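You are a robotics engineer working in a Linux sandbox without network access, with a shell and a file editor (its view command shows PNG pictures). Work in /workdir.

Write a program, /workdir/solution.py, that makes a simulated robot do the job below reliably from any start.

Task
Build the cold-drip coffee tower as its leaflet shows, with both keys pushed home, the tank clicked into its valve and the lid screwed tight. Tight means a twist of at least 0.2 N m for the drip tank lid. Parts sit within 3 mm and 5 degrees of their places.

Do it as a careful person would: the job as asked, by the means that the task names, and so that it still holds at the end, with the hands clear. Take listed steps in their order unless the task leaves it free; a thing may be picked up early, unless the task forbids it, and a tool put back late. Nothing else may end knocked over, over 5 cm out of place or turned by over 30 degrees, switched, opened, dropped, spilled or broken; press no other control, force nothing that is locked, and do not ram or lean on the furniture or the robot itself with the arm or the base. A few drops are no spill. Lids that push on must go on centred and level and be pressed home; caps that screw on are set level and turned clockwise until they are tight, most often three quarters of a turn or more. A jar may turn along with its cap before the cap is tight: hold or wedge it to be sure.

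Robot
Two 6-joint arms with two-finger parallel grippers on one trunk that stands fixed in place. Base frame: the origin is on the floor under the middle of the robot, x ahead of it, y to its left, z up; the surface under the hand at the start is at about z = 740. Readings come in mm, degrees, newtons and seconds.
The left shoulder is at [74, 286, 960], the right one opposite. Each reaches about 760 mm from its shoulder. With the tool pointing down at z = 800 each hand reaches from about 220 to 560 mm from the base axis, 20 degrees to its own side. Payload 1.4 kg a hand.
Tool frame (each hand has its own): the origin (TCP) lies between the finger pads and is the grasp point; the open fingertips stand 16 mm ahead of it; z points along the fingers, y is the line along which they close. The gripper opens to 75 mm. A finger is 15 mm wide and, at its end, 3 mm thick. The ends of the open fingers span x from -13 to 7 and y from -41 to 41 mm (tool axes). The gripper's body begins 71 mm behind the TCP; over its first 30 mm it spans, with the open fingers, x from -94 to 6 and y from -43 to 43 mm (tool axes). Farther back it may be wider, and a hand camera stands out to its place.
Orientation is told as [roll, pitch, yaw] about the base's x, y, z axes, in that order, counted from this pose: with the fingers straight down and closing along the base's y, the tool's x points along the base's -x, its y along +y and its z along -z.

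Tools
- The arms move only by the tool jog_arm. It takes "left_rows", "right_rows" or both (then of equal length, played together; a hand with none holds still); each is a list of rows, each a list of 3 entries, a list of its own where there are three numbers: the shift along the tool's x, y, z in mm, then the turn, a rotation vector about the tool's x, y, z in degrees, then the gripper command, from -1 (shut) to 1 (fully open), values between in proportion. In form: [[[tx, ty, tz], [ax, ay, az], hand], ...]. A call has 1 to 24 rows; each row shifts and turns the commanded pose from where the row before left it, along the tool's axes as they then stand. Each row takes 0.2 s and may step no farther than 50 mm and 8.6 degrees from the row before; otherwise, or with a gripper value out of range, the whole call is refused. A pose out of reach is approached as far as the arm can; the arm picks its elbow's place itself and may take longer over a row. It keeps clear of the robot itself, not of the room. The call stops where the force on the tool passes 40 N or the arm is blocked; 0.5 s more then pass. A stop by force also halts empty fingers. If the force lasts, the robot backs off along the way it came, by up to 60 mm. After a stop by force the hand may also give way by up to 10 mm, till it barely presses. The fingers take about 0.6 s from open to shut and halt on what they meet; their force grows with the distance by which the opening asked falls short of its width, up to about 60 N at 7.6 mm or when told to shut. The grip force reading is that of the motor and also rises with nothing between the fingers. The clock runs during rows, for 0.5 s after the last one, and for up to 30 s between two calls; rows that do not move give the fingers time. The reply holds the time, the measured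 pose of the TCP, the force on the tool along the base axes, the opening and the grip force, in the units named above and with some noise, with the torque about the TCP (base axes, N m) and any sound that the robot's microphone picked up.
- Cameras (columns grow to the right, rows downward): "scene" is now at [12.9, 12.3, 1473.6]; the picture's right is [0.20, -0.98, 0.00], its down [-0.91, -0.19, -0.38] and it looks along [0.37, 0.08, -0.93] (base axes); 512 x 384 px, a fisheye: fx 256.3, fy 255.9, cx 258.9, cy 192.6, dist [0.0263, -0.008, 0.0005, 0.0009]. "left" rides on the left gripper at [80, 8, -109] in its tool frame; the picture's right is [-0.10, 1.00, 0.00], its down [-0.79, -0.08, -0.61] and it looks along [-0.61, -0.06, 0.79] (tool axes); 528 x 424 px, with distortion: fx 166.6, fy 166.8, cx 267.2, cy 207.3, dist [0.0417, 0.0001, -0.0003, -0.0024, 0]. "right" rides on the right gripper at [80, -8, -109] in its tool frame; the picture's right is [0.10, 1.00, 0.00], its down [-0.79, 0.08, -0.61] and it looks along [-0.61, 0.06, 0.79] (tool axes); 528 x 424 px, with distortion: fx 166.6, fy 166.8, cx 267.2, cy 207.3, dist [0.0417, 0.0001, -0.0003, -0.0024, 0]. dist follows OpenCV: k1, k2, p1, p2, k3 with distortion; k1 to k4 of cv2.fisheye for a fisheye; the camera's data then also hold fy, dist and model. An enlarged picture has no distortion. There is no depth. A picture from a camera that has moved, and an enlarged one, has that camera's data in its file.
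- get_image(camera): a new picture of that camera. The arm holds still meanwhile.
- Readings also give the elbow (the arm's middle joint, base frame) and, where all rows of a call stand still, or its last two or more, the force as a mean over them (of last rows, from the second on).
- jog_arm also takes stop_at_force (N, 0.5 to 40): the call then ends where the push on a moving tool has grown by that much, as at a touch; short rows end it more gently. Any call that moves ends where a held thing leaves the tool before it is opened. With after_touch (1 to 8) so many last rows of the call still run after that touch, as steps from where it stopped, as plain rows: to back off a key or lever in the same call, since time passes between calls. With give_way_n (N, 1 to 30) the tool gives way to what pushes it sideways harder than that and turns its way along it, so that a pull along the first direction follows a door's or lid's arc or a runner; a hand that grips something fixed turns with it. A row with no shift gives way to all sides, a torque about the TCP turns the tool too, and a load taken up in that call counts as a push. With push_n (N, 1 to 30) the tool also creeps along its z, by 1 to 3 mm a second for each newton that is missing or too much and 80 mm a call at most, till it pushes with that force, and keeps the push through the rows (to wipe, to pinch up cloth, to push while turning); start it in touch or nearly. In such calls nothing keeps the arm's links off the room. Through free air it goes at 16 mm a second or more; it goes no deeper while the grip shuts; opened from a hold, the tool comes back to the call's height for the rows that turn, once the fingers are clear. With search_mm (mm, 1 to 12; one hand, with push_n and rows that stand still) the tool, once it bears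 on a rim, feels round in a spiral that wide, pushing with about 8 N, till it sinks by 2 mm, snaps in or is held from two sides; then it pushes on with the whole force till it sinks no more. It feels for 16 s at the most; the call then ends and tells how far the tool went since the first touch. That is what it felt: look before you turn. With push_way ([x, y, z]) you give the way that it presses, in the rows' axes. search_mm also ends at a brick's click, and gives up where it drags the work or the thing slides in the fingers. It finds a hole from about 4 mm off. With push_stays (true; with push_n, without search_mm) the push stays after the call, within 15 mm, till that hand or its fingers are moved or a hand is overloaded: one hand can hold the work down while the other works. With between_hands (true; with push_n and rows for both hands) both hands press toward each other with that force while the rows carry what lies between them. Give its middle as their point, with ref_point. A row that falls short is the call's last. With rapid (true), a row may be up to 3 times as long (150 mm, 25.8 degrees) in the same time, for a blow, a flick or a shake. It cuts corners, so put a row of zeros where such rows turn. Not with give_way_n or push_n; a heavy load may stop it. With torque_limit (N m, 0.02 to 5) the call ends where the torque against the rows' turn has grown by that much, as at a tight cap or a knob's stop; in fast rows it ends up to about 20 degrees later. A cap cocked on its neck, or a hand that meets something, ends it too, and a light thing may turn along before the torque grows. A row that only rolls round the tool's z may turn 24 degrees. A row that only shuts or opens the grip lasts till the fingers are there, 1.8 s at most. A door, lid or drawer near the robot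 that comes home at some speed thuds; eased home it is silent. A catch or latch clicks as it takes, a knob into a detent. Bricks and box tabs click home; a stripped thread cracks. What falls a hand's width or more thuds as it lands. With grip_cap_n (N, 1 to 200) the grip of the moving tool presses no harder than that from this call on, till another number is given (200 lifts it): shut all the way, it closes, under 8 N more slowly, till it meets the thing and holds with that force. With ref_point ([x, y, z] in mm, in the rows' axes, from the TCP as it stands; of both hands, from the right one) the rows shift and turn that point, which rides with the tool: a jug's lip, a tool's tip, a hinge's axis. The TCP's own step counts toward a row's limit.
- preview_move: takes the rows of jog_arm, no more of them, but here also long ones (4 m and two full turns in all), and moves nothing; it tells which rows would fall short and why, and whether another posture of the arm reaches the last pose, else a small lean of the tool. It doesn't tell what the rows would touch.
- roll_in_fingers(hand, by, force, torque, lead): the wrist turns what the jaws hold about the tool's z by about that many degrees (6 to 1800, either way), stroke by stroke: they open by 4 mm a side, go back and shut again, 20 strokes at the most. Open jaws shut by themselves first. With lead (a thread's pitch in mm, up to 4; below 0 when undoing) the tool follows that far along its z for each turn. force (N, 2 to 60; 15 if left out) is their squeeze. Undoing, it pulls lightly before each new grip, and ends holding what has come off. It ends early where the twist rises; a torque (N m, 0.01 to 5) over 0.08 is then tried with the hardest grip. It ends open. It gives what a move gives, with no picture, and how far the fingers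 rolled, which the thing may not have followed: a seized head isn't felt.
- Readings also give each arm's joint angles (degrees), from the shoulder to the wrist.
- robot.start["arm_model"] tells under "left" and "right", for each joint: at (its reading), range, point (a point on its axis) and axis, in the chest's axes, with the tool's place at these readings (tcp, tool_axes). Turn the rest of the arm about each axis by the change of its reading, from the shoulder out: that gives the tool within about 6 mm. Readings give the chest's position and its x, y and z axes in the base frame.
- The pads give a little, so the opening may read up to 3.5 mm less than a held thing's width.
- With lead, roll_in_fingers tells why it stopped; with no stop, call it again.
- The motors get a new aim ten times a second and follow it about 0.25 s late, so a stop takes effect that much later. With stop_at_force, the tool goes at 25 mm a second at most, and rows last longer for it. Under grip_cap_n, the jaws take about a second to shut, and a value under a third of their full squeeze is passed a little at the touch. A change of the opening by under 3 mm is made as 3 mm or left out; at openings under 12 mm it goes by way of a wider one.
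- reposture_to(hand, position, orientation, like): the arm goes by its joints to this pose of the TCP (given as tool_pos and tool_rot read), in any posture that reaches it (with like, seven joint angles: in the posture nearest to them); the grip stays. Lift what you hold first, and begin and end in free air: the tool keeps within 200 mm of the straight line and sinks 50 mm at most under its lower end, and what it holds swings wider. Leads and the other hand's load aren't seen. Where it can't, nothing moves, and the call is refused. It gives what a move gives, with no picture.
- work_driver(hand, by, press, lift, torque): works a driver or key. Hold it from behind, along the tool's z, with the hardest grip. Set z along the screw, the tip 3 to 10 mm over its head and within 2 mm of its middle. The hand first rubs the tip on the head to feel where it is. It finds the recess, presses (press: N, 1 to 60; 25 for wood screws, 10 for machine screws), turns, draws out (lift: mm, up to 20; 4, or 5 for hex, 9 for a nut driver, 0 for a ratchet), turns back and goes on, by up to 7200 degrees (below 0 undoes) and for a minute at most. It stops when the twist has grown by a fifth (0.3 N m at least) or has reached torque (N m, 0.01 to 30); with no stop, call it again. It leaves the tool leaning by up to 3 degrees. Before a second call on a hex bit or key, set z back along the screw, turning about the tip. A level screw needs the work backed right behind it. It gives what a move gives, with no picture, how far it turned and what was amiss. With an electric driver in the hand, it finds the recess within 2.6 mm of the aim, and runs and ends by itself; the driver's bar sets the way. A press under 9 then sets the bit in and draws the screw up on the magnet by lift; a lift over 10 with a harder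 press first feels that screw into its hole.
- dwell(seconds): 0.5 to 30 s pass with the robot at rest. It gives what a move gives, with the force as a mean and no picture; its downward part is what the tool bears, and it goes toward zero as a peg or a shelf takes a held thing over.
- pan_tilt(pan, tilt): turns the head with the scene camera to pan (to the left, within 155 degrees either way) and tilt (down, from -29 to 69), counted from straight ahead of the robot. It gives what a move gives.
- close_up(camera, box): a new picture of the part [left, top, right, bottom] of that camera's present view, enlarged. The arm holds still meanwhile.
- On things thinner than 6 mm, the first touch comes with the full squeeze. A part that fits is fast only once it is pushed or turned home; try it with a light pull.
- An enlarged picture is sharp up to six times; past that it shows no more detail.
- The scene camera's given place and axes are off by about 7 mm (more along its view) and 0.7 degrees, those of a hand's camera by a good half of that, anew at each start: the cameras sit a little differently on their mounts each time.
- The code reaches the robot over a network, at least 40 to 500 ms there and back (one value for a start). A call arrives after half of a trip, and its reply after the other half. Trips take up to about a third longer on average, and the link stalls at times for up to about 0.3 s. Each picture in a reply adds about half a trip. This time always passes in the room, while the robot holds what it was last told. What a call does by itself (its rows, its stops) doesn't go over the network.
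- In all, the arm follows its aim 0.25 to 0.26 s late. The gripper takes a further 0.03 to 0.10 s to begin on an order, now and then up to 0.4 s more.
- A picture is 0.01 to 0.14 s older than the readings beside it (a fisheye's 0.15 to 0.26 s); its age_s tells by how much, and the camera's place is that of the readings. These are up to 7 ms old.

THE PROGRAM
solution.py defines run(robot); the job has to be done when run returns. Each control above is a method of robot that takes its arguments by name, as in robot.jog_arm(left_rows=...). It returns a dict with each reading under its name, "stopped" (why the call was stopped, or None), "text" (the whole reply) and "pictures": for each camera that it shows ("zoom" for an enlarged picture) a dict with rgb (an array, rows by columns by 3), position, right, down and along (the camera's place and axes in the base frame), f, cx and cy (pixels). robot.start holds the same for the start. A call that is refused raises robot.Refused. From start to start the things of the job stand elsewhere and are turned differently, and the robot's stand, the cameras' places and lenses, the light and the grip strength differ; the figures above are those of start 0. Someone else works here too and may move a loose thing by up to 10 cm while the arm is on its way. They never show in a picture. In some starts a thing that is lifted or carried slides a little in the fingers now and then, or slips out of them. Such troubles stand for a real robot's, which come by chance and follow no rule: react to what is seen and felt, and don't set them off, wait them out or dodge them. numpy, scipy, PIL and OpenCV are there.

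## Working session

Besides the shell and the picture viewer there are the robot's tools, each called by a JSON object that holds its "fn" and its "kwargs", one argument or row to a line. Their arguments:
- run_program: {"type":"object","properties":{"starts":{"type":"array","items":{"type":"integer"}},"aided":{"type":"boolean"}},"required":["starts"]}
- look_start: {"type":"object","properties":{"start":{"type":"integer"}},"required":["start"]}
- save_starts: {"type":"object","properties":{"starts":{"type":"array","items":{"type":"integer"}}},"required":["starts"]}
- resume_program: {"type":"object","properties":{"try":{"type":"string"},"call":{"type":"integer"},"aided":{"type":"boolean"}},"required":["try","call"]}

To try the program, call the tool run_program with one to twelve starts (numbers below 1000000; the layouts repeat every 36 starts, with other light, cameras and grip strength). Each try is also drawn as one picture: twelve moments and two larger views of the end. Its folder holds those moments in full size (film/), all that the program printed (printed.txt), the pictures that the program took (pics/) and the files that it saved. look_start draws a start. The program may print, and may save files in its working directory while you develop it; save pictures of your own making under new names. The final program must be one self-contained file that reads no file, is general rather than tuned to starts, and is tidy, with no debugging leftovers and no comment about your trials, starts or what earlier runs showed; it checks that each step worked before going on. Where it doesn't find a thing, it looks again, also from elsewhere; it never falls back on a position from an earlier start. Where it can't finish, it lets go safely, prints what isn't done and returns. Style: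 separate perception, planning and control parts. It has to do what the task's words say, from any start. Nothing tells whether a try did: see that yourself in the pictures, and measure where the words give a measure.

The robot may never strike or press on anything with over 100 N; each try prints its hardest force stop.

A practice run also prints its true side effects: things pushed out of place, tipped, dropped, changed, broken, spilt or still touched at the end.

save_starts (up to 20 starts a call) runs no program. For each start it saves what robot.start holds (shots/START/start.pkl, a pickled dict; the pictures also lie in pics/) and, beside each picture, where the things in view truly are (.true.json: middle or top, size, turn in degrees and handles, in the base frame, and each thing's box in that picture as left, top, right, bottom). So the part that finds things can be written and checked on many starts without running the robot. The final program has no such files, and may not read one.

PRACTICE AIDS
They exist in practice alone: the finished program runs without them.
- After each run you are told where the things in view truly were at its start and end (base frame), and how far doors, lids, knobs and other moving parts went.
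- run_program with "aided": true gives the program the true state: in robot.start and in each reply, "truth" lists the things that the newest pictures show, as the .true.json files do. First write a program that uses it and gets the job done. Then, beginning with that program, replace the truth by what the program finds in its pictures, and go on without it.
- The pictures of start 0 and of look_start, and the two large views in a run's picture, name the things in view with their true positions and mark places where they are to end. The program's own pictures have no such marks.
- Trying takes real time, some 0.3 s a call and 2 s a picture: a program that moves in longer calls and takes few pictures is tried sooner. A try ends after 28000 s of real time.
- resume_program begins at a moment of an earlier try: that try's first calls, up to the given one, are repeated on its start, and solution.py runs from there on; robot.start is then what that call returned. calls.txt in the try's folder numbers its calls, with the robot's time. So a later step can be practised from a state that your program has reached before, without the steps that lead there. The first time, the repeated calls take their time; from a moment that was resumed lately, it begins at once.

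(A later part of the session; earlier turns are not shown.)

```bash
cd /workdir; cat /tmp/t6.py; wc -l src/*.py; free -m; ls
```

```text
exec(open('/workdir/dev/ck.py').read())
import re,resource
CFG['overlays']=False
if sys.argv[1]=='a':
    s=ck('027_start22','12p'); f=s['fitting']; base=f.scene.base; p0=base.pose
    for d in (0,4,9,14):
        base.pose=p0.shifted(-f.way()*d); feed('027_start22',[481]); print('lean',d,round(f.lean(),1))
ims=[]
for run in sys.argv[2:]:
    n=int(re.search(r'\[(\d+)\] discover',open('/workdir/runs/%s/log.txt'%run).read()).group(1))
    job=ck(run,'01')['job']; sc=job.scene; old=[(p.name,p.world()(p.shape.middle)) for p in sc.parts]
    zs=zooms(run,0,n)[:8]; feed(run,zs); job.eyes.level_head=lambda:None; job.eyes.lay_down=lambda p,h:None
    sc.head.pose=Pose() if False else sc.head.pose
    job.eyes.discover()
    print(run,'lost',[p.name for p in sc.lost],[(p.name,p.world()(p.shape.middle).round()) for p in sc.parts if min(norm(p.world()(p.shape.middle)-o) for k,o in old if k==p.name)>15],resource.getrusage(0).ru_maxrss//1000)
    for p in sc.parts:
        if p.name in RACKED: p.pose=p.pose.shifted(Z*8)
    for p in sc.loose():
        if p.name in ('tank','chamber','valve','filter'):
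            sc.leeway=0
            while sc.leeway<=12 and not Purpose([],sc.arms,GRASPS[p.name]).ways(table_site(sc,p,p.pose)): sc.leeway+=4
            if sc.leeway: print('  leeway',p.name,sc.leeway)
    im=clutter_picture(sc); ims.append(cv2.resize(im,(int(im.shape[1]*200/im.shape[0]),200)))
cv2.imwrite('/tmp/m%s.png'%sys.argv[1],np.hstack(ims)[...,::-1])
    14 src/00_head.py
   165 src/10_geometry.py
   229 src/20_shapes.py
   205 src/30_robot.py
   106 src/35_scene.py
   224 src/40_fit.py
   211 src/45_find.py
   268 src/47_eyes.py
   247 src/50_space.py
   463 src/55_grasps.py
   134 src/60_driver.py
   189 src/70_hands.py
   347 src/75_fitter.py
   159 src/80_job.py
  2961 total
               total        used        free      shared  buff/cache   available
Mem:            3984         380        3275          13         570        3604
Swap:              0           0           0
__pycache__
dev
pics
runs
shots
solution.py
src
start0
```

```bash
cd /workdir; export OMP_NUM_THREADS=1; sed -i '/sc.head.pose=Pose/d' /tmp/t6.py; (timeout 200 python3 /tmp/t6.py a 027_start20 027_start22 > /tmp/oa.txt 2>&1 &) ; timeout 200 python3 /tmp/t6.py b 027_start25 027_start27 > /tmp/ob.txt 2>&1; sleep 3; tail -15 /tmp/oa.txt | cut -c1-400; tail -15 /tmp/ob.txt | cut -c1-400
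```

```text
lean 0 0.3
lean 4 4.3
lean 9 9.3
lean 14 14.3
027_start20 lost [] [('valve', array([ 629., -512.,  761.])), ('key', array([ 570., -220.,  749.]))] 621
027_start22 lost [] [] 621
027_start25 lost [] [] 590
  leeway tank 16
027_start27 lost [] [('filter', array([ 720., -141.,  777.])), ('carafe', array([669., -33., 777.])), ('chamber', array([ 696., -411.,  778.]))] 590
```

```bash
cd /workdir; cat src/80_job.py src/75_fitter.py
```

```text
# =============================================================================
# The job
# =============================================================================

class Job:
    ATTEMPTS = 8

    def __init__(self, robot):
        self.scene = Scene()
        self.driver = Driver(robot, self.scene)
        self.eyes = Eyes(robot, self.scene)
        self.hands = Hands(self.scene, self.eyes, self.driver)
        self.seats, self.lid_seat, self.tank_arm = tower_seats(), lid_seat(), None
        self.mishaps = (Trouble, robot.Refused, np.linalg.LinAlgError)

    def steps(self):
        """What is to be done, as (name, method, arguments)."""
        steps = [('finding the parts', self.survey, ()), ('calibrating the arms', self.calibrate, ())]
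        for seats in self.seats:
            kind = seats[0].kind
            if kind == 'upright':
                steps.append(('fetching what the tower would shut in', self.bring_forward, ()))
            if kind == 'tank':
                steps.append(('screwing the lid on', self.close_tank, ()))
            steps += [('seating the ' + kind, self.lock if kind == 'key' else self.install, (seats,))] * len(seats)
        return steps + [('clearing the hands', self.park, ())]

    def attempt(self, name, step, arguments):
        """Does a step, again if need be; says whether it worked."""
        for turn in range(self.ATTEMPTS):
            try:
                self.scene.leeway = 0.0
                if turn:
                    self.recover(afresh=turn % 3 == 0)
                step(*arguments)
                return True
            except self.mishaps as trouble:
                print('%s: %s' % (name, trouble))
        return False

    def give_up(self, index):
        for arm in self.scene.arms:
            try:
                self.hands.empty(arm)
                self.driver.park(arm)
            except self.mishaps as trouble:
                print('clearing up: %s' % trouble)
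        print('Not done: %s.' % '; '.join(name for name, _, _ in self.steps()[index:]))

    def park(self):
        for arm in self.scene.arms:
            self.driver.park(arm)

    def recover(self, afresh):
        """Takes stock after a mishap; to begin afresh, it sets down what the hands hold."""
        for arm in self.scene.arms:
            self.hands.forget_if_empty(arm)
        self.park()
        if self.scene.parts:
            self.find_again()
        for arm in self.scene.arms if afresh else ():
            self.hands.empty(arm)

    def find_again(self):
        """Looks for what has been moved or dropped: with the head, and then with each free hand."""
        self.eyes.review()
        for arm in self.scene.arms:
            angles = overlook(self.scene, arm) if self.scene.lost and not arm.held else None
            if angles is not None:
                self.driver.travel(arm, angles, OPEN)
                self.eyes.look_for_lost(self.eyes.map_table(arm))
                self.driver.park(arm)
        if self.scene.lost:
            raise Trouble('the %s is not to be seen' % self.scene.lost[0].name)

    def get_ready(self):
        """Makes sure, with the arms out of the way, that everything is where it is believed to be."""
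        self.park()
        if not self.eyes.all_in_place():
            self.find_again()

    def survey(self):
        self.park()
        self.eyes.face_table()
        if not self.eyes.discover():
            raise Trouble('not all parts are to be seen')

    def calibrate(self):
        for arm in self.scene.arms:
            for angles in calibration_tour(self.scene, arm, 7) if len(self.eyes.sightings[arm]) < 5 else ():
                self.driver.travel(arm, angles)
                self.eyes.sight_base(arm)
            self.driver.park(arm)
            if len(self.eyes.sightings[arm]) < 5:
                raise Trouble('the %s hand does not see the base' % arm.name)

    def part(self, kind):
        """The part of a kind that is next to be used."""
        held = [arm.held for arm in self.scene.arms if arm.held and arm.held.name == kind]
        return (held or self.scene.loose(kind))[-1]

    def purpose(self, part, arms=None):
        seats = [seat for seats in self.seats for seat in seats if seat.kind == part.name and seat.part is None]
        grasps = {'tank': FROM_THE_SIDE, 'lid': FROM_THE_TOP}.get(part.name, GRASPS[part.name])
        return Purpose([seat_site(self.scene, part, seat) for seat in seats], arms or self.scene.arms, grasps)

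    def bring_forward(self):
        for part in [arm.held for arm in self.scene.arms if arm.held] + shut_in(self.scene, self.seats):
            self.get_ready()
            self.hands.shift(part, self.purpose(part))

    def install(self, seats):
        kind = seats[0].kind
        if self.scene.holder(self.part(kind)) is None:
            self.get_ready()
        part = self.part(kind)
        hold = self.hands.fetch(part, self.purpose(part))
        {'key': KeyFitting, 'tank': TankFitting}.get(kind, Fitting)(self, hold, self.scene.base).run()

    def lock(self, seats):
        """Slides a key in and squeezes it home."""
        if all(seat.fast for seat in seats if seat.part):
            self.install(seats)
        self.hands.squeeze_home(next(seat for seat in seats if seat.part and not seat.fast))

    def close_tank(self):
        if self.lid_seat.part:
            return
        scene, hands, tank, lid = self.scene, self.hands, self.part('tank'), self.part('lid')
        self.get_ready()
        if scene.holder(tank) is None:
            purpose = self.purpose(tank)
            ways = purpose.ways(table_site(scene, tank, tank.world())) or purpose.ways()
            if not ways:
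                raise Trouble('no hand can bring the tank to its place')
            self.tank_arm = ways[0][1]
            hands.bring_near(lid, self.purpose(lid, [scene.other(self.tank_arm)]))
        holder, guest = self.tank_arm, scene.other(self.tank_arm)
        hands.fetch(tank, self.purpose(tank, [holder]))
        hands.fetch(lid, self.purpose(lid, [guest]))
        self.driver.park(guest)
        grasp = hands.grasp_of(guest)
        angles, first, stroke = screwing_place(scene, tank, grasp)
        self.driver.travel(holder, angles)
        hands.confirm(holder)
        hold = Hold(guest, grasp, tank.world() @ first @ lid.pose, 0.0)
        hold.seat = self.lid_seat
        LidFitting(self, hold, tank, stroke).run()
        self.driver.park(guest)


def run(robot):
    job = Job(robot)
    for index, step in enumerate(job.steps()):
        if not job.attempt(*step):
            return job.give_up(index)
    print('The tower is built.' if job.lid_seat.fast else 'Not done: making sure that the lid is tight.')


# =============================================================================
# Control: putting parts into their seats
# =============================================================================

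class Fitting:
    """One part on its way into its seat on a root, which is the base or the tank.

    The part's distance from its seat is called its offset.
    """

    FORCE = 2.0
    NOSE = NONE

    def __init__(self, job, hold, root):
        self.scene, self.eyes, self.driver, self.hands = job.scene, job.eyes, job.driver, job.hands
        self.hold, self.arm, self.seat, self.part, self.root = hold, hold.arm, hold.seat, hold.arm.held, root
        self.place = (root.world().inv() @ hold.pose).shifted(self.seat.way * self.seat.short)
        self.hosts = [part for part in self.scene.carried(root) if part.name in self.seat.hosts]
        self.radius = 100 if 'shelf' in self.part.name else 55
        self.helper = None

    def way(self):
        return self.root.world().R @ self.seat.way

    def pose_at(self, offset):
        return self.root.world() @ self.place.shifted(self.seat.back(offset))

    def tool_at(self, offset):
        return self.pose_at(offset) @ self.part.pose.inv()

    def miss(self):
        """From the part's nose to where that is in the seat."""
        return self.pose_at(0)(self.NOSE) - self.part.world()(self.NOSE)

    def offset(self):
        return float(self.way() @ self.miss())

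    def aside(self):
        return self.miss() - self.way() * self.offset()

    def aims(self, pose, force):
        """The aims that keep the part at a pose while its nose presses with a force."""
        return {self.arm: self.driver.aim_for(self.arm, pose @ self.part.pose.inv(), force, self.part.pose(self.NOSE))}

    def play(self, aims):
        self.driver.play({arm: [aim[arm] for aim in aims] for arm in aims[0]})

    def watch_with(self, arm, extra):
        """Brings an arm's camera to where it sees the seat from another side than the other does, if it can."""
        other = self.scene.other(arm)
        rim = self.pose_at(self.seat.rims[-1] + 3)(self.NOSE)
        points = rim + self.part.shape.half[:2].max() * np.array([X, -X, Y, -Y]) * 0.5
        angles = lookout(self.scene, arm, points, [other.tool.pose(other.lens)], extra)
        if angles is not None:
            self.driver.travel(arm, angles, OPEN)
        return angles is not None

    def call_helper(self):
        other = self.scene.other(self.arm)
        way = [self.tool_at(self.seat.depth * share) for share in (0, 0.5)]
        way.append(way[0].shifted(self.hold.away * Site.STANDOFF))
        extra = [piece for q in map(self.arm.solve, way) if q is not None for piece in arm_pieces(self.arm, q, OPEN)]
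        if other.held is None and self.watch_with(other, extra):
            self.helper = other

    def gauge(self, rim):
        self.hands.check_held(self.arm)
        return self.eyes.gauge(self.arm, self.hosts, self.pose_at(rim + 8)(self.NOSE), self.radius, self.helper)

    def hover(self, rim):
        """Lines the part up just before a rim."""
        self.driver.glide(self.arm, self.tool_at(rim + 5), pace=4.0)
        self.gauge(rim)
        self.driver.settle(self.arm, self.tool_at(rim + 3), self.part.pose(self.NOSE), 0.7, self.way())

    def advance(self, offset, force):
        """Presses on toward an offset for as long as the part moves; says whether it got there."""
        for _ in range(12):
            before = self.offset()
            self.driver.lean(self.aims(self.pose_at(max(before - 2.5, offset - 1)), self.way() * force))
            self.hands.check_held(self.arm)
            if self.offset() < offset + 1 or self.offset() > before - 0.7:
                break
        return self.offset() < offset + 1

    def stir(self, size, force):
        """Presses, and meanwhile circles the nose and twists the part to and fro."""
        pose, across, aims = self.pose_at(self.offset() - 1), turn_onto(Z, self.way()), []
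        for k in range(1, 17):
            swell, out = math.sin(math.pi * k / 16) ** 0.5, across @ rz(45 * k) @ X
            turned = pose.turned(rot(self.way() * swell * sind(100 * k)), pose(self.NOSE))
            aims.append(self.aims(turned.shifted(out * size * swell), (self.way() + 0.4 * out * swell) * force))
        self.play(aims)

    def work_in(self, offset, force):
        """Presses toward an offset, and stirs where the part sticks; says whether it got there."""
        for size in (0.0, 1.5, 3.0):
            if size:
                self.stir(size, force)
            if self.advance(offset, force):
                return True
        return False

    def past(self, rim):
        """The offset at which the part has surely passed a rim."""
        return rim - min(5.5, 0.6 * rim)

    def enter(self, rim):
        for _ in range(3):
            self.hover(rim)
            if self.work_in(self.past(rim), self.FORCE):
                return
            self.driver.glide(self.arm, self.tool_at(rim + 8), pace=4.0)
            self.gauge(rim)
        raise Trouble('the %s does not go in' % self.part.name)

    def present(self):
        if norm(self.aside()) < 8 and -5 < self.offset() < self.seat.start:
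            self.driver.glide(self.arm, self.tool_at(self.seat.start), pace=4.0)
        else:
            self.driver.travel_to(self.arm, self.tool_at(self.seat.start))
        self.hands.confirm(self.arm)
        self.call_helper()
        if self.gauge(self.seat.depth)[1] < 0.35:
            raise Trouble('the place for the %s is not as it was' % self.part.name)

    def go_home(self):
        short = self.seat.short
        if self.offset() > short + 5:
            self.driver.glide(self.arm, self.tool_at(short + (0 if short else 2)), pace=4.0)
        if not short:
            self.advance(-3, 3.0)
        if self.offset() > short + 2.5 and not self.work_in(short + 1.5, 1.5 * self.FORCE):
            raise Trouble('the %s does not go all the way in' % self.part.name)

    def release(self):
        self.driver.relax(self.arm, carrying=bool(self.seat.short))
        self.hands.let_go(self.arm, self.hold.opening, self.hold.away, self.root)
        self.part.pose, self.seat.part = self.place, self.part

    def inspect(self):
        arms = [self.arm] + ([self.helper] if self.helper else [])
        return self.eyes.inspect(arms, self.part, self.hosts, self.pose_at(8)(self.NOSE), self.radius + 10)

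    def sits(self):
        return norm(self.miss()) < 4 and angle_between(self.part.pose.R[:, 2], self.place.R[:, 2]) < 6

    def verify(self):
        """Looks whether the part sits rightly; if it doesn't, it counts as loose again."""
        support = self.inspect()
        if support < 0.45 or not self.sits():
            self.part.pose = self.place
            self.watch_with(self.arm, [])
            support = self.inspect()
        if support < 0.3 or not self.sits():
            self.part.attach(None)
            self.seat.part = None
            if support < 0.3:
                self.scene.lose(self.part)
            raise Trouble('the %s does not sit in its place' % self.part.name)
        self.part.pose = self.place

    def withdraw(self):
        """Takes the part, or the empty hand, back out of the tower."""
        if self.arm.held:
            self.scene.blame(self.part, self.arm, self.part.pose.inv())
            self.driver.glide(self.arm, self.tool_at(self.seat.start), pace=4.0)
        else:
            self.driver.glide(self.arm, self.arm.tool.pose.shifted(self.hold.away * Site.STANDOFF))

    def run(self):
        self.present()
        try:
            for rim in self.seat.rims:
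                self.enter(rim)
            self.go_home()
        except Trouble:
            self.withdraw()
            raise
        self.release()
        self.verify()


class KeyFitting(Fitting):
    """A key is slid most of the way in, gently, since the tower is light; then it is squeezed home."""

    FORCE = 1.0
    NOSE = np.array([-21.0, 0.0, 4.0])

    def aims(self, pose, force):
        """The nose slides on the shelf, which sets its height."""
        return super().aims(pose, force - 0.5 * Z)

    def lean(self):
        """How far the tower has given way to the key."""
        if self.helper is None:
            return 0.0
        return float(self.way() @ self.eyes.drift(self.helper, self.hosts, self.pose_at(28)(self.NOSE), self.radius))

    def enter(self, rim):
        for _ in range(3):
            self.hover(rim)
            for size in (0.0, 1.5, 3.0):
                if size:
                    self.stir(size, self.FORCE)
                self.advance(rim - 12, self.FORCE)
                if self.offset() + self.lean() < rim - 7:
                    return
            self.driver.glide(self.arm, self.tool_at(rim + 8), pace=4.0)
            self.gauge(rim)
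        raise Trouble('the key does not go in')

    def go_home(self):
        if not self.advance(self.seat.short + 2, self.FORCE):
            self.stir(1.5, self.FORCE)
            self.advance(self.seat.short + 2, self.FORCE)

    def verify(self):
        self.part.pose = self.place.shifted(-self.seat.way * self.seat.short)
        self.inspect()


class TankFitting(Fitting):
    """The tank is pressed ever harder till it clicks into the valve."""

    def __init__(self, job, hold, root):
        super().__init__(job, hold, root)
        self.clicks = self.driver.clicks

    def clicked(self):
        return self.driver.clicks > self.clicks

    def go_home(self):
        super().go_home()
        for force in range(7, 36, 4):
            if not self.clicked():
                self.driver.lean(self.aims(self.pose_at(0), self.way() * force), 4)
                self.hands.check_held(self.arm)
        self.driver.lean(self.aims(self.pose_at(0), self.way()), 8)
        if not self.clicked():
            raise Trouble('the tank does not click into the valve')

    def verify(self):
        """The click has shown that the tank is home."""


class LidFitting(Fitting):
    """The lid is set on the tank, which the other hand holds against it, and screwed tight stroke by stroke."""

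    TIGHT, GRIP, STEP, THREAD = 0.38, 30, 10.0, 4.0

    def __init__(self, job, hold, root, stroke):
        super().__init__(job, hold, root)
        self.helper, self.stroke = self.scene.holder(root), stroke
        self.stance, self.idle_twists = self.helper.q, []

    def aims(self, pose, force):
        aim = self.stance + self.driver.burden(self.helper, self.stance)
        against = self.helper.strain(self.stance, -force, self.helper.tool.pose.local(pose.p))
        steady = self.helper.place(self.stance) @ self.helper.tool.pose.inv() @ pose
        return {**super().aims(steady, force), self.helper: aim + against}

    def gauge(self, rim):
        self.hands.check_held(self.helper)
        return super().gauge(rim)

    def enter(self, rim):
        """The cameras look along the tank, and so they tell the lid's height only roughly: it goes by touch."""
        for _ in range(3):
            self.hover(rim)
            self.stance = self.helper.q
            self.work_in(-2, self.FORCE)
            if self.offset() < rim + 2 and norm(self.aside()) < 3:
                return
            self.driver.glide(self.arm, self.tool_at(rim + 12), pace=4.0)
            self.gauge(rim)
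        raise Trouble('the lid does not go on')

    def twist(self):
        """The torque with which the wrist turns the lid clockwise."""
        return float(-self.arm.side * (self.driver.aim[self.arm] - self.arm.q)[5] * STIFFNESS[5])

    def tightness(self):
        """The twist beyond what the wrist's own friction takes."""
        return self.twist() - float(np.clip(np.median(self.idle_twists or [0.2]), 0.07, 0.3))

    def swing(self, angles, offset, force):
        """Turns the hand clockwise round the tank's axis through these angles, counted from the start of a stroke."""
        self.play([self.aims(self.pose_at(offset) @ Pose(R=rz(-angle)), self.way() * force) for angle in angles])

    def screw(self, force):
        """Makes one stroke, or the part of it till the lid is tight; tells its angle."""
        angle, offset = 0.0, self.offset()
        while angle < self.stroke and self.tightness() < self.TIGHT:
            step = self.STEP if self.tightness() < 0.12 else 2.5
            self.swing(angle + step * np.array([0.5, 1.0]), offset, force)
            for arm in (self.arm, self.helper):
                self.hands.check_held(arm)
            self.idle_twists += [self.twist()] * (len(self.idle_twists) < 10)
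            angle += step
        return angle

    def reach_back(self, angle, level):
        """Lets go of the lid at the end of a stroke, and takes it again at the start of one."""
        self.driver.relax(self.arm, self.helper)
        self.driver.open(self.arm, OPEN)
        self.stance = self.helper.q
        self.swing([*np.linspace(angle, 0, 16), 0, 0], level, 0.0)
        for deeper in (0, 4, 8):
            self.driver.settle(self.arm, self.tool_at(level - deeper), Z * 10, within=1.5, rounds=4)
            self.driver.shut(self.arm, self.GRIP)
            if self.arm.opening > 54:
                break
            self.driver.open(self.arm, OPEN)
        self.stance = self.helper.q

    def go_home(self):
        self.advance(-8, 3.0)
        self.driver.shut(self.arm, self.GRIP)
        level, self.stance = self.offset() - 2, self.helper.q
        angle = turned = self.screw(3.0)
        if self.tightness() >= self.TIGHT:
            self.swing(np.linspace(angle, -15, 20), level + 3, 1.0)
            raise Trouble('the lid is cocked on its neck')
        while self.tightness() < self.TIGHT:
            if turned > 1200:
                raise Trouble('the lid does not get tight')
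            self.reach_back(angle, level)
            angle = self.screw(1.5)
            turned += angle

    def withdraw(self):
        """Lifts the lid off; one that has caught its thread stays on the tank."""
        super().withdraw()
        if self.arm.held and self.helper.held and self.offset() < 8:
            self.release()

    def release(self):
        self.driver.relax(self.arm, self.helper)
        self.hands.let_go(self.arm, OPEN, -self.way(), self.root)
        self.part.pose, self.seat.part = self.place.shifted(-self.THREAD * Z), self.part

    def verify(self):
        """The twist has shown that the lid is tight."""
        self.seat.fast = True
```

View /tmp/mb.png

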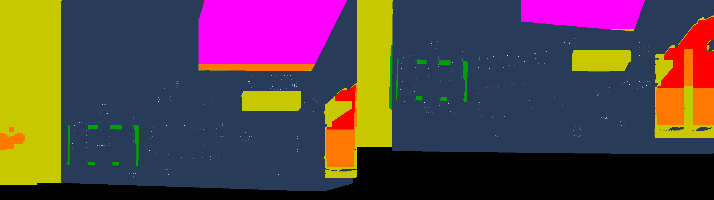

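View /tmp/ma.png

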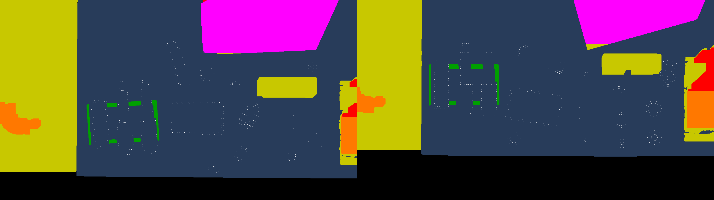

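```bash
cd /workdir; ls runs/027_start20 | head -30; cat dev/ck.py; cat src/50_space.py
```

```text
calls.txt
ck_01.pkl
ck_02.pkl
ck_02p.pkl
ck_03.pkl
ck_03p.pkl
ck_04.pkl
ck_05.pkl
ck_05p.pkl
ck_06.pkl
ck_06p.pkl
ck_07.pkl
ck_07p.pkl
ck_08.pkl
ck_08p.pkl
ck_09.pkl
ck_09p.pkl
ck_10.pkl
ck_10p.pkl
ck_11.pkl
ck_11p.pkl
ck_12.pkl
film
film.png
fits
log.txt
pics
printed.txt
q.txt
solution.py
# loads a checkpoint offline: job = ck(run, name)
import sys;sys.path.insert(0,'/workdir/dev')
from dv import *
os.chdir('/tmp')
exec(src()); exec(open('/workdir/dev/harness.py').read())
class Dummy:
    start=None
    class Refused(Exception): pass
SPY=Spy(Dummy())
def ck(run,name):
    s=restore('/workdir/runs/%s/ck_%s.pkl'%(run,name)); sc=s['job'].scene
    for k,v in dict(doubts=[],leeway=0.0).items(): sc.__dict__.setdefault(k,v)
    return s
def feed(run,calls):
    it=iter(calls)
    class R:
        def close_up(s,**k): return dict(text='',pictures={'zoom':pic(run,next(it))})
    SPY.robot=R()
def zooms(run,a,b): return [int(l.split()[0]) for l in open('/workdir/runs/%s/calls.txt'%run) if 'close_up' in l and a<=int(l.split()[0])<=b]

def why(space,q,opening,load=(),lim=12):
    arm=space.arm;tool=arm.place(q);out=[]
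    names=['palm','f1','f2','upper','fore','wrist']+['load']*len(load)
    for n,(p,s) in zip(names,arm_pieces(arm,q,opening)+[(tool@p,s) for p,s in load]):
        for P,S in space.things:
            g=gap_between(p,s,P,S,lim)
            if g<lim and not (S is TRUNK and n in('upper','fore')): out.append('%s-%s %.1f'%(n,next((k for k,v in SHAPES.items() if v is S),'robot'),g))
        g=space.scene.clutter.gap(p(s.cloud))
        if g<lim: out.append('%s-clutter %.1f'%(n,g))
    return out
def clutter_picture(scene):
    im=np.zeros(scene.clutter.off_table.shape+(3,),np.uint8);im[scene.clutter.off_table>0]=(40,60,90)
    for (h,d),c in zip(scene.clutter.layers,[(0,160,0),(200,200,0),(255,120,0),(255,0,0),(255,0,255)]): im[d<0.5]=c
    for p in scene.parts:
        r,c=scene.clutter.cells(p.world()(p.shape.cloud));im[r,c]=255
    return im
def pic(run,call):
    calls=[int(l.split()[0]) for l in open('/workdir/runs/%s/calls.txt'%run) if 'close_up' in l]
    files=sorted((f for f in os.listdir('/workdir/runs/%s/pics'%run) if f.endswith('zoom.png')),key=lambda f:int(f.split('_')[0]))
    f='/workdir/runs/%s/pics/'%run+files[calls.index(call)]
    j=json.load(open(f[:-3]+'json'));j['rgb']=np.array(Image.open(f).convert('RGB'));return j
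def hand_view(run,call,arm):
    p=pic(run,call);return View(p,Frame(arm.reading.inv()@camera_pose(p),arm.mount))


# =============================================================================
# Planning: free room and routes
# =============================================================================

def gap_between(pose_a, a, pose_b, b, enough=40.0):
    """The room between two shapes, negative where they overlap, and told only up to enough."""
    link, gap = pose_b.inv() @ pose_a, enough
    if b.distance(link(a.middle)) - a.radius < enough:
        for points, shape in ((link(a.cloud), b), (link.local(b.cloud), a)):
            points = points[(np.abs(points - shape.middle) < shape.half + max(gap, 0.0)).all(1)]
            if len(points):
                gap = min(gap, shape.distance(points).min())
    return gap


def hand_pieces(side, tool, opening):
    """The palm and the fingers at a pose of the tool, as (pose, shape)."""
    return [(tool, PALMS[side])] + [(tool @ Pose(Y * sign * opening / 2), shape) for sign, shape in zip((1, -1), FINGERS)]


def arm_pieces(arm, q, opening):
    return hand_pieces(arm.side, arm.place(q), opening) + list(zip(arm.limb_poses(q), LIMBS))


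def backed(tool, distance):
    return tool @ Pose(-Z * distance)


def posture_cost(q):
    return max(0.0, 18 - joint_room(q)) / 6 + max(0.0, -q[1]) / 12 + (np.abs(q[3:] - (0, 90, 0)) / 110).sum() ** 2 / 2


class Space:
    """The room that an arm has while everything else stands still.

    Gaps are told less what each piece needs for itself: the palm needs more than a fingertip. Those that are
    worse than HOPELESS aren't worked out any further.
    """

    PALM_NEEDS, LIMB_NEEDS, TIP_SPARES, HOPELESS = 3.0, 4.0, 3.0, -3.0

    def __init__(self, scene, arm, without=(), extra=(), enough=40.0, height_counts=1.0):
        self.scene, self.arm, self.enough, self.height_counts = scene, arm, enough, height_counts
        left_out = arm.bodies() + scene.carried(arm.tool) + list(without)
        self.things = [(b.world(), b.shape) for b in scene.bodies() if b not in left_out] + [(Pose(), TRUNK), *extra]
        self.middles = np.array([pose(shape.middle) for pose, shape in self.things])
        self.axes = np.array([pose.R for pose, _ in self.things])
        self.halves = np.array([shape.half for _, shape in self.things])

    def gap_of(self, pose, shape, enough, spare=0.0):
        """The gap round one shape; spare is added to its height over the table and the clutter."""
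        points = pose(shape.cloud) + Z * spare
        gap = min(enough, (points[:, 2].min() - TABLE) * self.height_counts)
        if self.scene.clutter is not None:
            gap = min(gap, self.scene.clutter.gap(points, self.scene.leeway))
        offsets = pose(shape.middle) - self.middles
        turns = np.abs(pose.R.T @ self.axes)
        bounds = np.maximum((np.abs((offsets[:, None] @ self.axes)[:, 0]) - self.halves - shape.half @ turns).max(1),
                            (np.abs(offsets @ pose.R) - shape.half - (turns @ self.halves[..., None])[..., 0]).max(1))
        for k in np.argsort(bounds):
            if bounds[k] >= gap or gap < self.HOPELESS:
                break
            if self.things[k][1] is not TRUNK or shape not in LIMBS[:2]:
                gap = min(gap, gap_between(pose, shape, *self.things[k], gap))
        return gap

    def gap(self, q, opening, load=()):
        """The least gap of the arm at these angles; load lists (pose in the tool, shape) of what it holds."""
        if joint_room(q) < 2 or q[1] < -22:
            return -99.0
        tool, limbs = self.arm.place(q), self.arm.limb_poses(q)
        palm, *fingers = hand_pieces(self.arm.side, tool, opening)
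        checks = [(*palm, 0.0, self.PALM_NEEDS)] + [(*finger, self.TIP_SPARES, 0.0) for finger in fingers]
        checks += [(tool @ pose, shape, 0.0, 0.0) for pose, shape in load]
        checks += [(pose, shape, 0.0, self.LIMB_NEEDS) for pose, shape in zip(limbs, LIMBS)]
        gap = gap_between(*palm, limbs[0], LIMBS[0], self.enough)
        for pose, shape, spare, needs in checks:
            if gap < self.HOPELESS:
                break
            gap = min(gap, self.gap_of(pose, shape, gap + needs, spare) - needs)
        return gap

    def gap_along(self, poses, opening, load=()):
        gap = self.enough
        for pose in poses:
            if gap >= self.HOPELESS:
                gap = min(gap, self.gap(self.arm.solve(pose), opening, load))
        return gap


class Router:
    """Finds ways through joint space for an arm with what it now holds."""

    LEVERS = np.array([9.0, 9.0, 8.0, 6.0, 4.5, 3.0])
    WANTED_GAP = 22.0

    def __init__(self, scene, arm, opening):
        self.arm, self.opening, self.space = arm, opening, Space(scene, arm, height_counts=0.35)
        self.load = [(arm.tool.pose.inv() @ p.world(), p.shape) for p in scene.carried(arm.tool)]
        self.random = np.random.default_rng(0)
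        self.ends, self.wanted = [], self.WANTED_GAP

    def length(self, a, b):
        return np.linalg.norm((a - b) * self.LEVERS, axis=-1)

    def gap(self, q):
        return self.space.gap(q, self.opening, self.load)

    def needed(self, q):
        """The gap to keep: close to the ends of a route, little more than they have themselves."""
        return min([self.wanted] + [gap - 1.5 + 0.06 * self.length(q, end) for end, gap in self.ends])

    def advance(self, a, b, limit=1e9):
        """How far the straight way from a to b is free, as the last angles on it."""
        total, done, last = max(self.length(a, b), 1e-6), 0.0, a
        step = 8.0
        while done < min(total, limit):
            done = min(done + step, total)
            q = a + (b - a) * (done / total)
            gap = self.gap(q)
            if gap < self.needed(q):
                break
            last, step = q, max(7.0, 1.2 * gap)
        return b if last is not a and self.length(last, b) < 1e-6 else last

    def route(self, start, goal):
        """The corners of a free way from start to goal."""
        self.ends = [(q, self.gap(q)) for q in (start, goal)]
        if self.ends[1][1] < -50:
            raise Trouble('a pose is out of reach')
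        for self.wanted, tries in ((self.WANTED_GAP, 150), (12.0, 500), (6.0, 2500)):
            path = [start, goal] if self.advance(start, goal) is goal else self.connect(start, goal, tries)
            if path:
                return self.shorten(path)
        raise Trouble('there is no free way for the %s arm' % self.arm.name)

    def sample(self, start, goal):
        """Angles near those on the straight way, most often with the hand raised or drawn toward the shoulder."""
        q = start + (goal - start) * self.random.choice([0, 1, self.random.random()])
        scale, tool = self.random.choice([0.3, 1.0, 2.0]), self.arm.place(q)
        inward = unit((self.arm.foot - tool.p) * (1, 1, 0))
        drift = 70 * Z + 20 * inward if self.random.random() < 0.5 else 30 * Z + 80 * inward
        moved = self.arm.solve(tool.shifted(self.random.normal(drift, 45) * scale))
        q = q if joint_room(moved) < 2 else moved
        return np.clip(q + self.random.normal(0, (8, 5, 6, 12, 12, 15)) * scale, JOINT_LOW + 3, JOINT_HIGH - 3)

    def connect(self, start, goal, tries):
        """Grows a tree from each end till they meet."""
        trees = [[[start]], [[goal]]]
        for turn in range(tries):
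            target, branches = self.sample(start, goal), []
            for tree, limit in ((trees[turn % 2], 260.0), (trees[1 - turn % 2], 1e9)):
                branch = min(tree, key=lambda b: self.length(b[-1], target))
                reached = self.advance(branch[-1], target, limit)
                if reached is branch[-1]:
                    break
                tree.append(branch + [reached])
                branches.append(tree[-1])
                if len(branches) == 2 and reached is target:
                    path = branches[0] + branches[1][-2::-1]
                    return path if turn % 2 == 0 else path[::-1]
                target = reached
        return None

    def shorten(self, path):
        for _ in range(2 if len(path) > 2 else 0):
            path = [a + (b - a) * share for a, b in zip(path, path[1:]) for share in (0, 0.5)] + path[-1:]
            k = 0
            while k < len(path) - 2:
                for far in range(len(path) - 1, k + 1, -1):
                    if self.advance(path[k], path[far]) is path[far]:
                        del path[k + 1:far]
                        break
                k += 1
            path = path[::-1]
        return path

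    def steps(self, path):
        """The way in steps of one row each: short ones where there is little room, and at the corners."""
        steps = []
        for a, b in zip(path, path[1:]):
            total, done = self.length(a, b), 0.0
            while done < total:
                gap = self.gap(a + (b - a) * (done / total))
                done = min(total, done + float(np.clip(min(1.5 * gap, 12 + 0.5 * min(done, total - done)), 9, 42)))
                steps.append(a + (b - a) * (done / total))
        return steps


def viewpoints(arm, target, distances, count):
    """Angles of an arm, at random, at which its camera has a point in clear view beside the fingers."""
    found = []
    limits = [distances, (-120, 120), (12, 80), (-3, 20), (-25, 25), (-35, 35)]
    for distance, heading, dip, ahead, aside, roll in np.random.default_rng(2).uniform(*zip(*limits), (count, 6)):
        looking = rz(heading) @ ry(dip - 90) @ DOWN @ rz(roll)
        R = looking @ rx(aside) @ ry(ahead)
        q = arm.solve(Pose(target - looking[:, 2] * distance - R @ arm.lens, R))
        if joint_room(q) > 6 and q[1] > -12:
            found.append(q)
    return found


def calibration_tour(scene, arm, count):
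    """Postures as unlike as can be, from all of which the arm's camera sees the base."""
    space, target = Space(scene, arm, enough=60.0), scene.base.world()(24 * Z)
    choices = [q for q in viewpoints(arm, target, (230, 400), 900) if q[2] < 140 and space.gap(q, OPEN) > 55]
    choices = np.array([q for q in choices if arm.place(q)(arm.lens)[2] > 880])
    chosen = [int(np.argmin(np.abs(choices - np.median(choices, axis=0)).sum(1)))]
    while len(chosen) < min(count, len(choices)):
        chosen.append(int(np.linalg.norm(choices[:, None] - choices[chosen], axis=2).min(1).argmax()))
    tour = [choices[chosen.pop(0)]]
    while chosen:
        tour.append(choices[chosen.pop(int(np.argmin(np.abs(choices[chosen] - tour[-1]).sum(1))))])
    return tour


def lookout(scene, arm, points, eyes, extra=()):
    """Angles at which an arm's camera sees these points best, and from another side than these eyes do.

    It keeps clear of the extra (pose, shape) as well.
    """
    target, options = points.mean(0), []
    blockers = [b for b in scene.bodies() if b not in arm.bodies() and not b.shape.glass]
    for q in viewpoints(arm, target, (170, 340), 2000):
        eye = arm.place(q)(arm.lens)
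        sight = unit(target - eye)
        alike = max([abs(sight @ unit(target - other)) for other in eyes], default=0.0)
        options.append((norm(target - eye) / 100 + 2 * alike ** 2 + 2 * abs(sight[2] + 0.45) + posture_cost(q) / 3, q, eye))
    space, best = Space(scene, arm, extra=extra), (math.inf, None)
    for cost, q, eye in sorted(options, key=lambda o: o[0]):
        if cost < best[0] and space.gap(q, OPEN) > 26:
            cost += 6 * np.any([hidden(body, eye, points, -0.5) for body in blockers], axis=0).mean()
            best = min(best, (cost, q), key=lambda b: b[0])
    return best[1]


def overlook(scene, arm):
    """Angles at which an arm's camera looks steeply down on its own side of the table and behind the tower, or None."""
    space, best = Space(scene, arm), (math.inf, None)
    target = scene.base.world().p + (90, 110 * arm.side, 0)
    for q in viewpoints(arm, target, (300, 420), 2500):
        cost = posture_cost(q) / 10 - unit(arm.place(q)(arm.lens) - target)[2]
        if cost < best[0] and space.gap(q, OPEN) > 35:
            best = (cost, q)
    return best[1]
```

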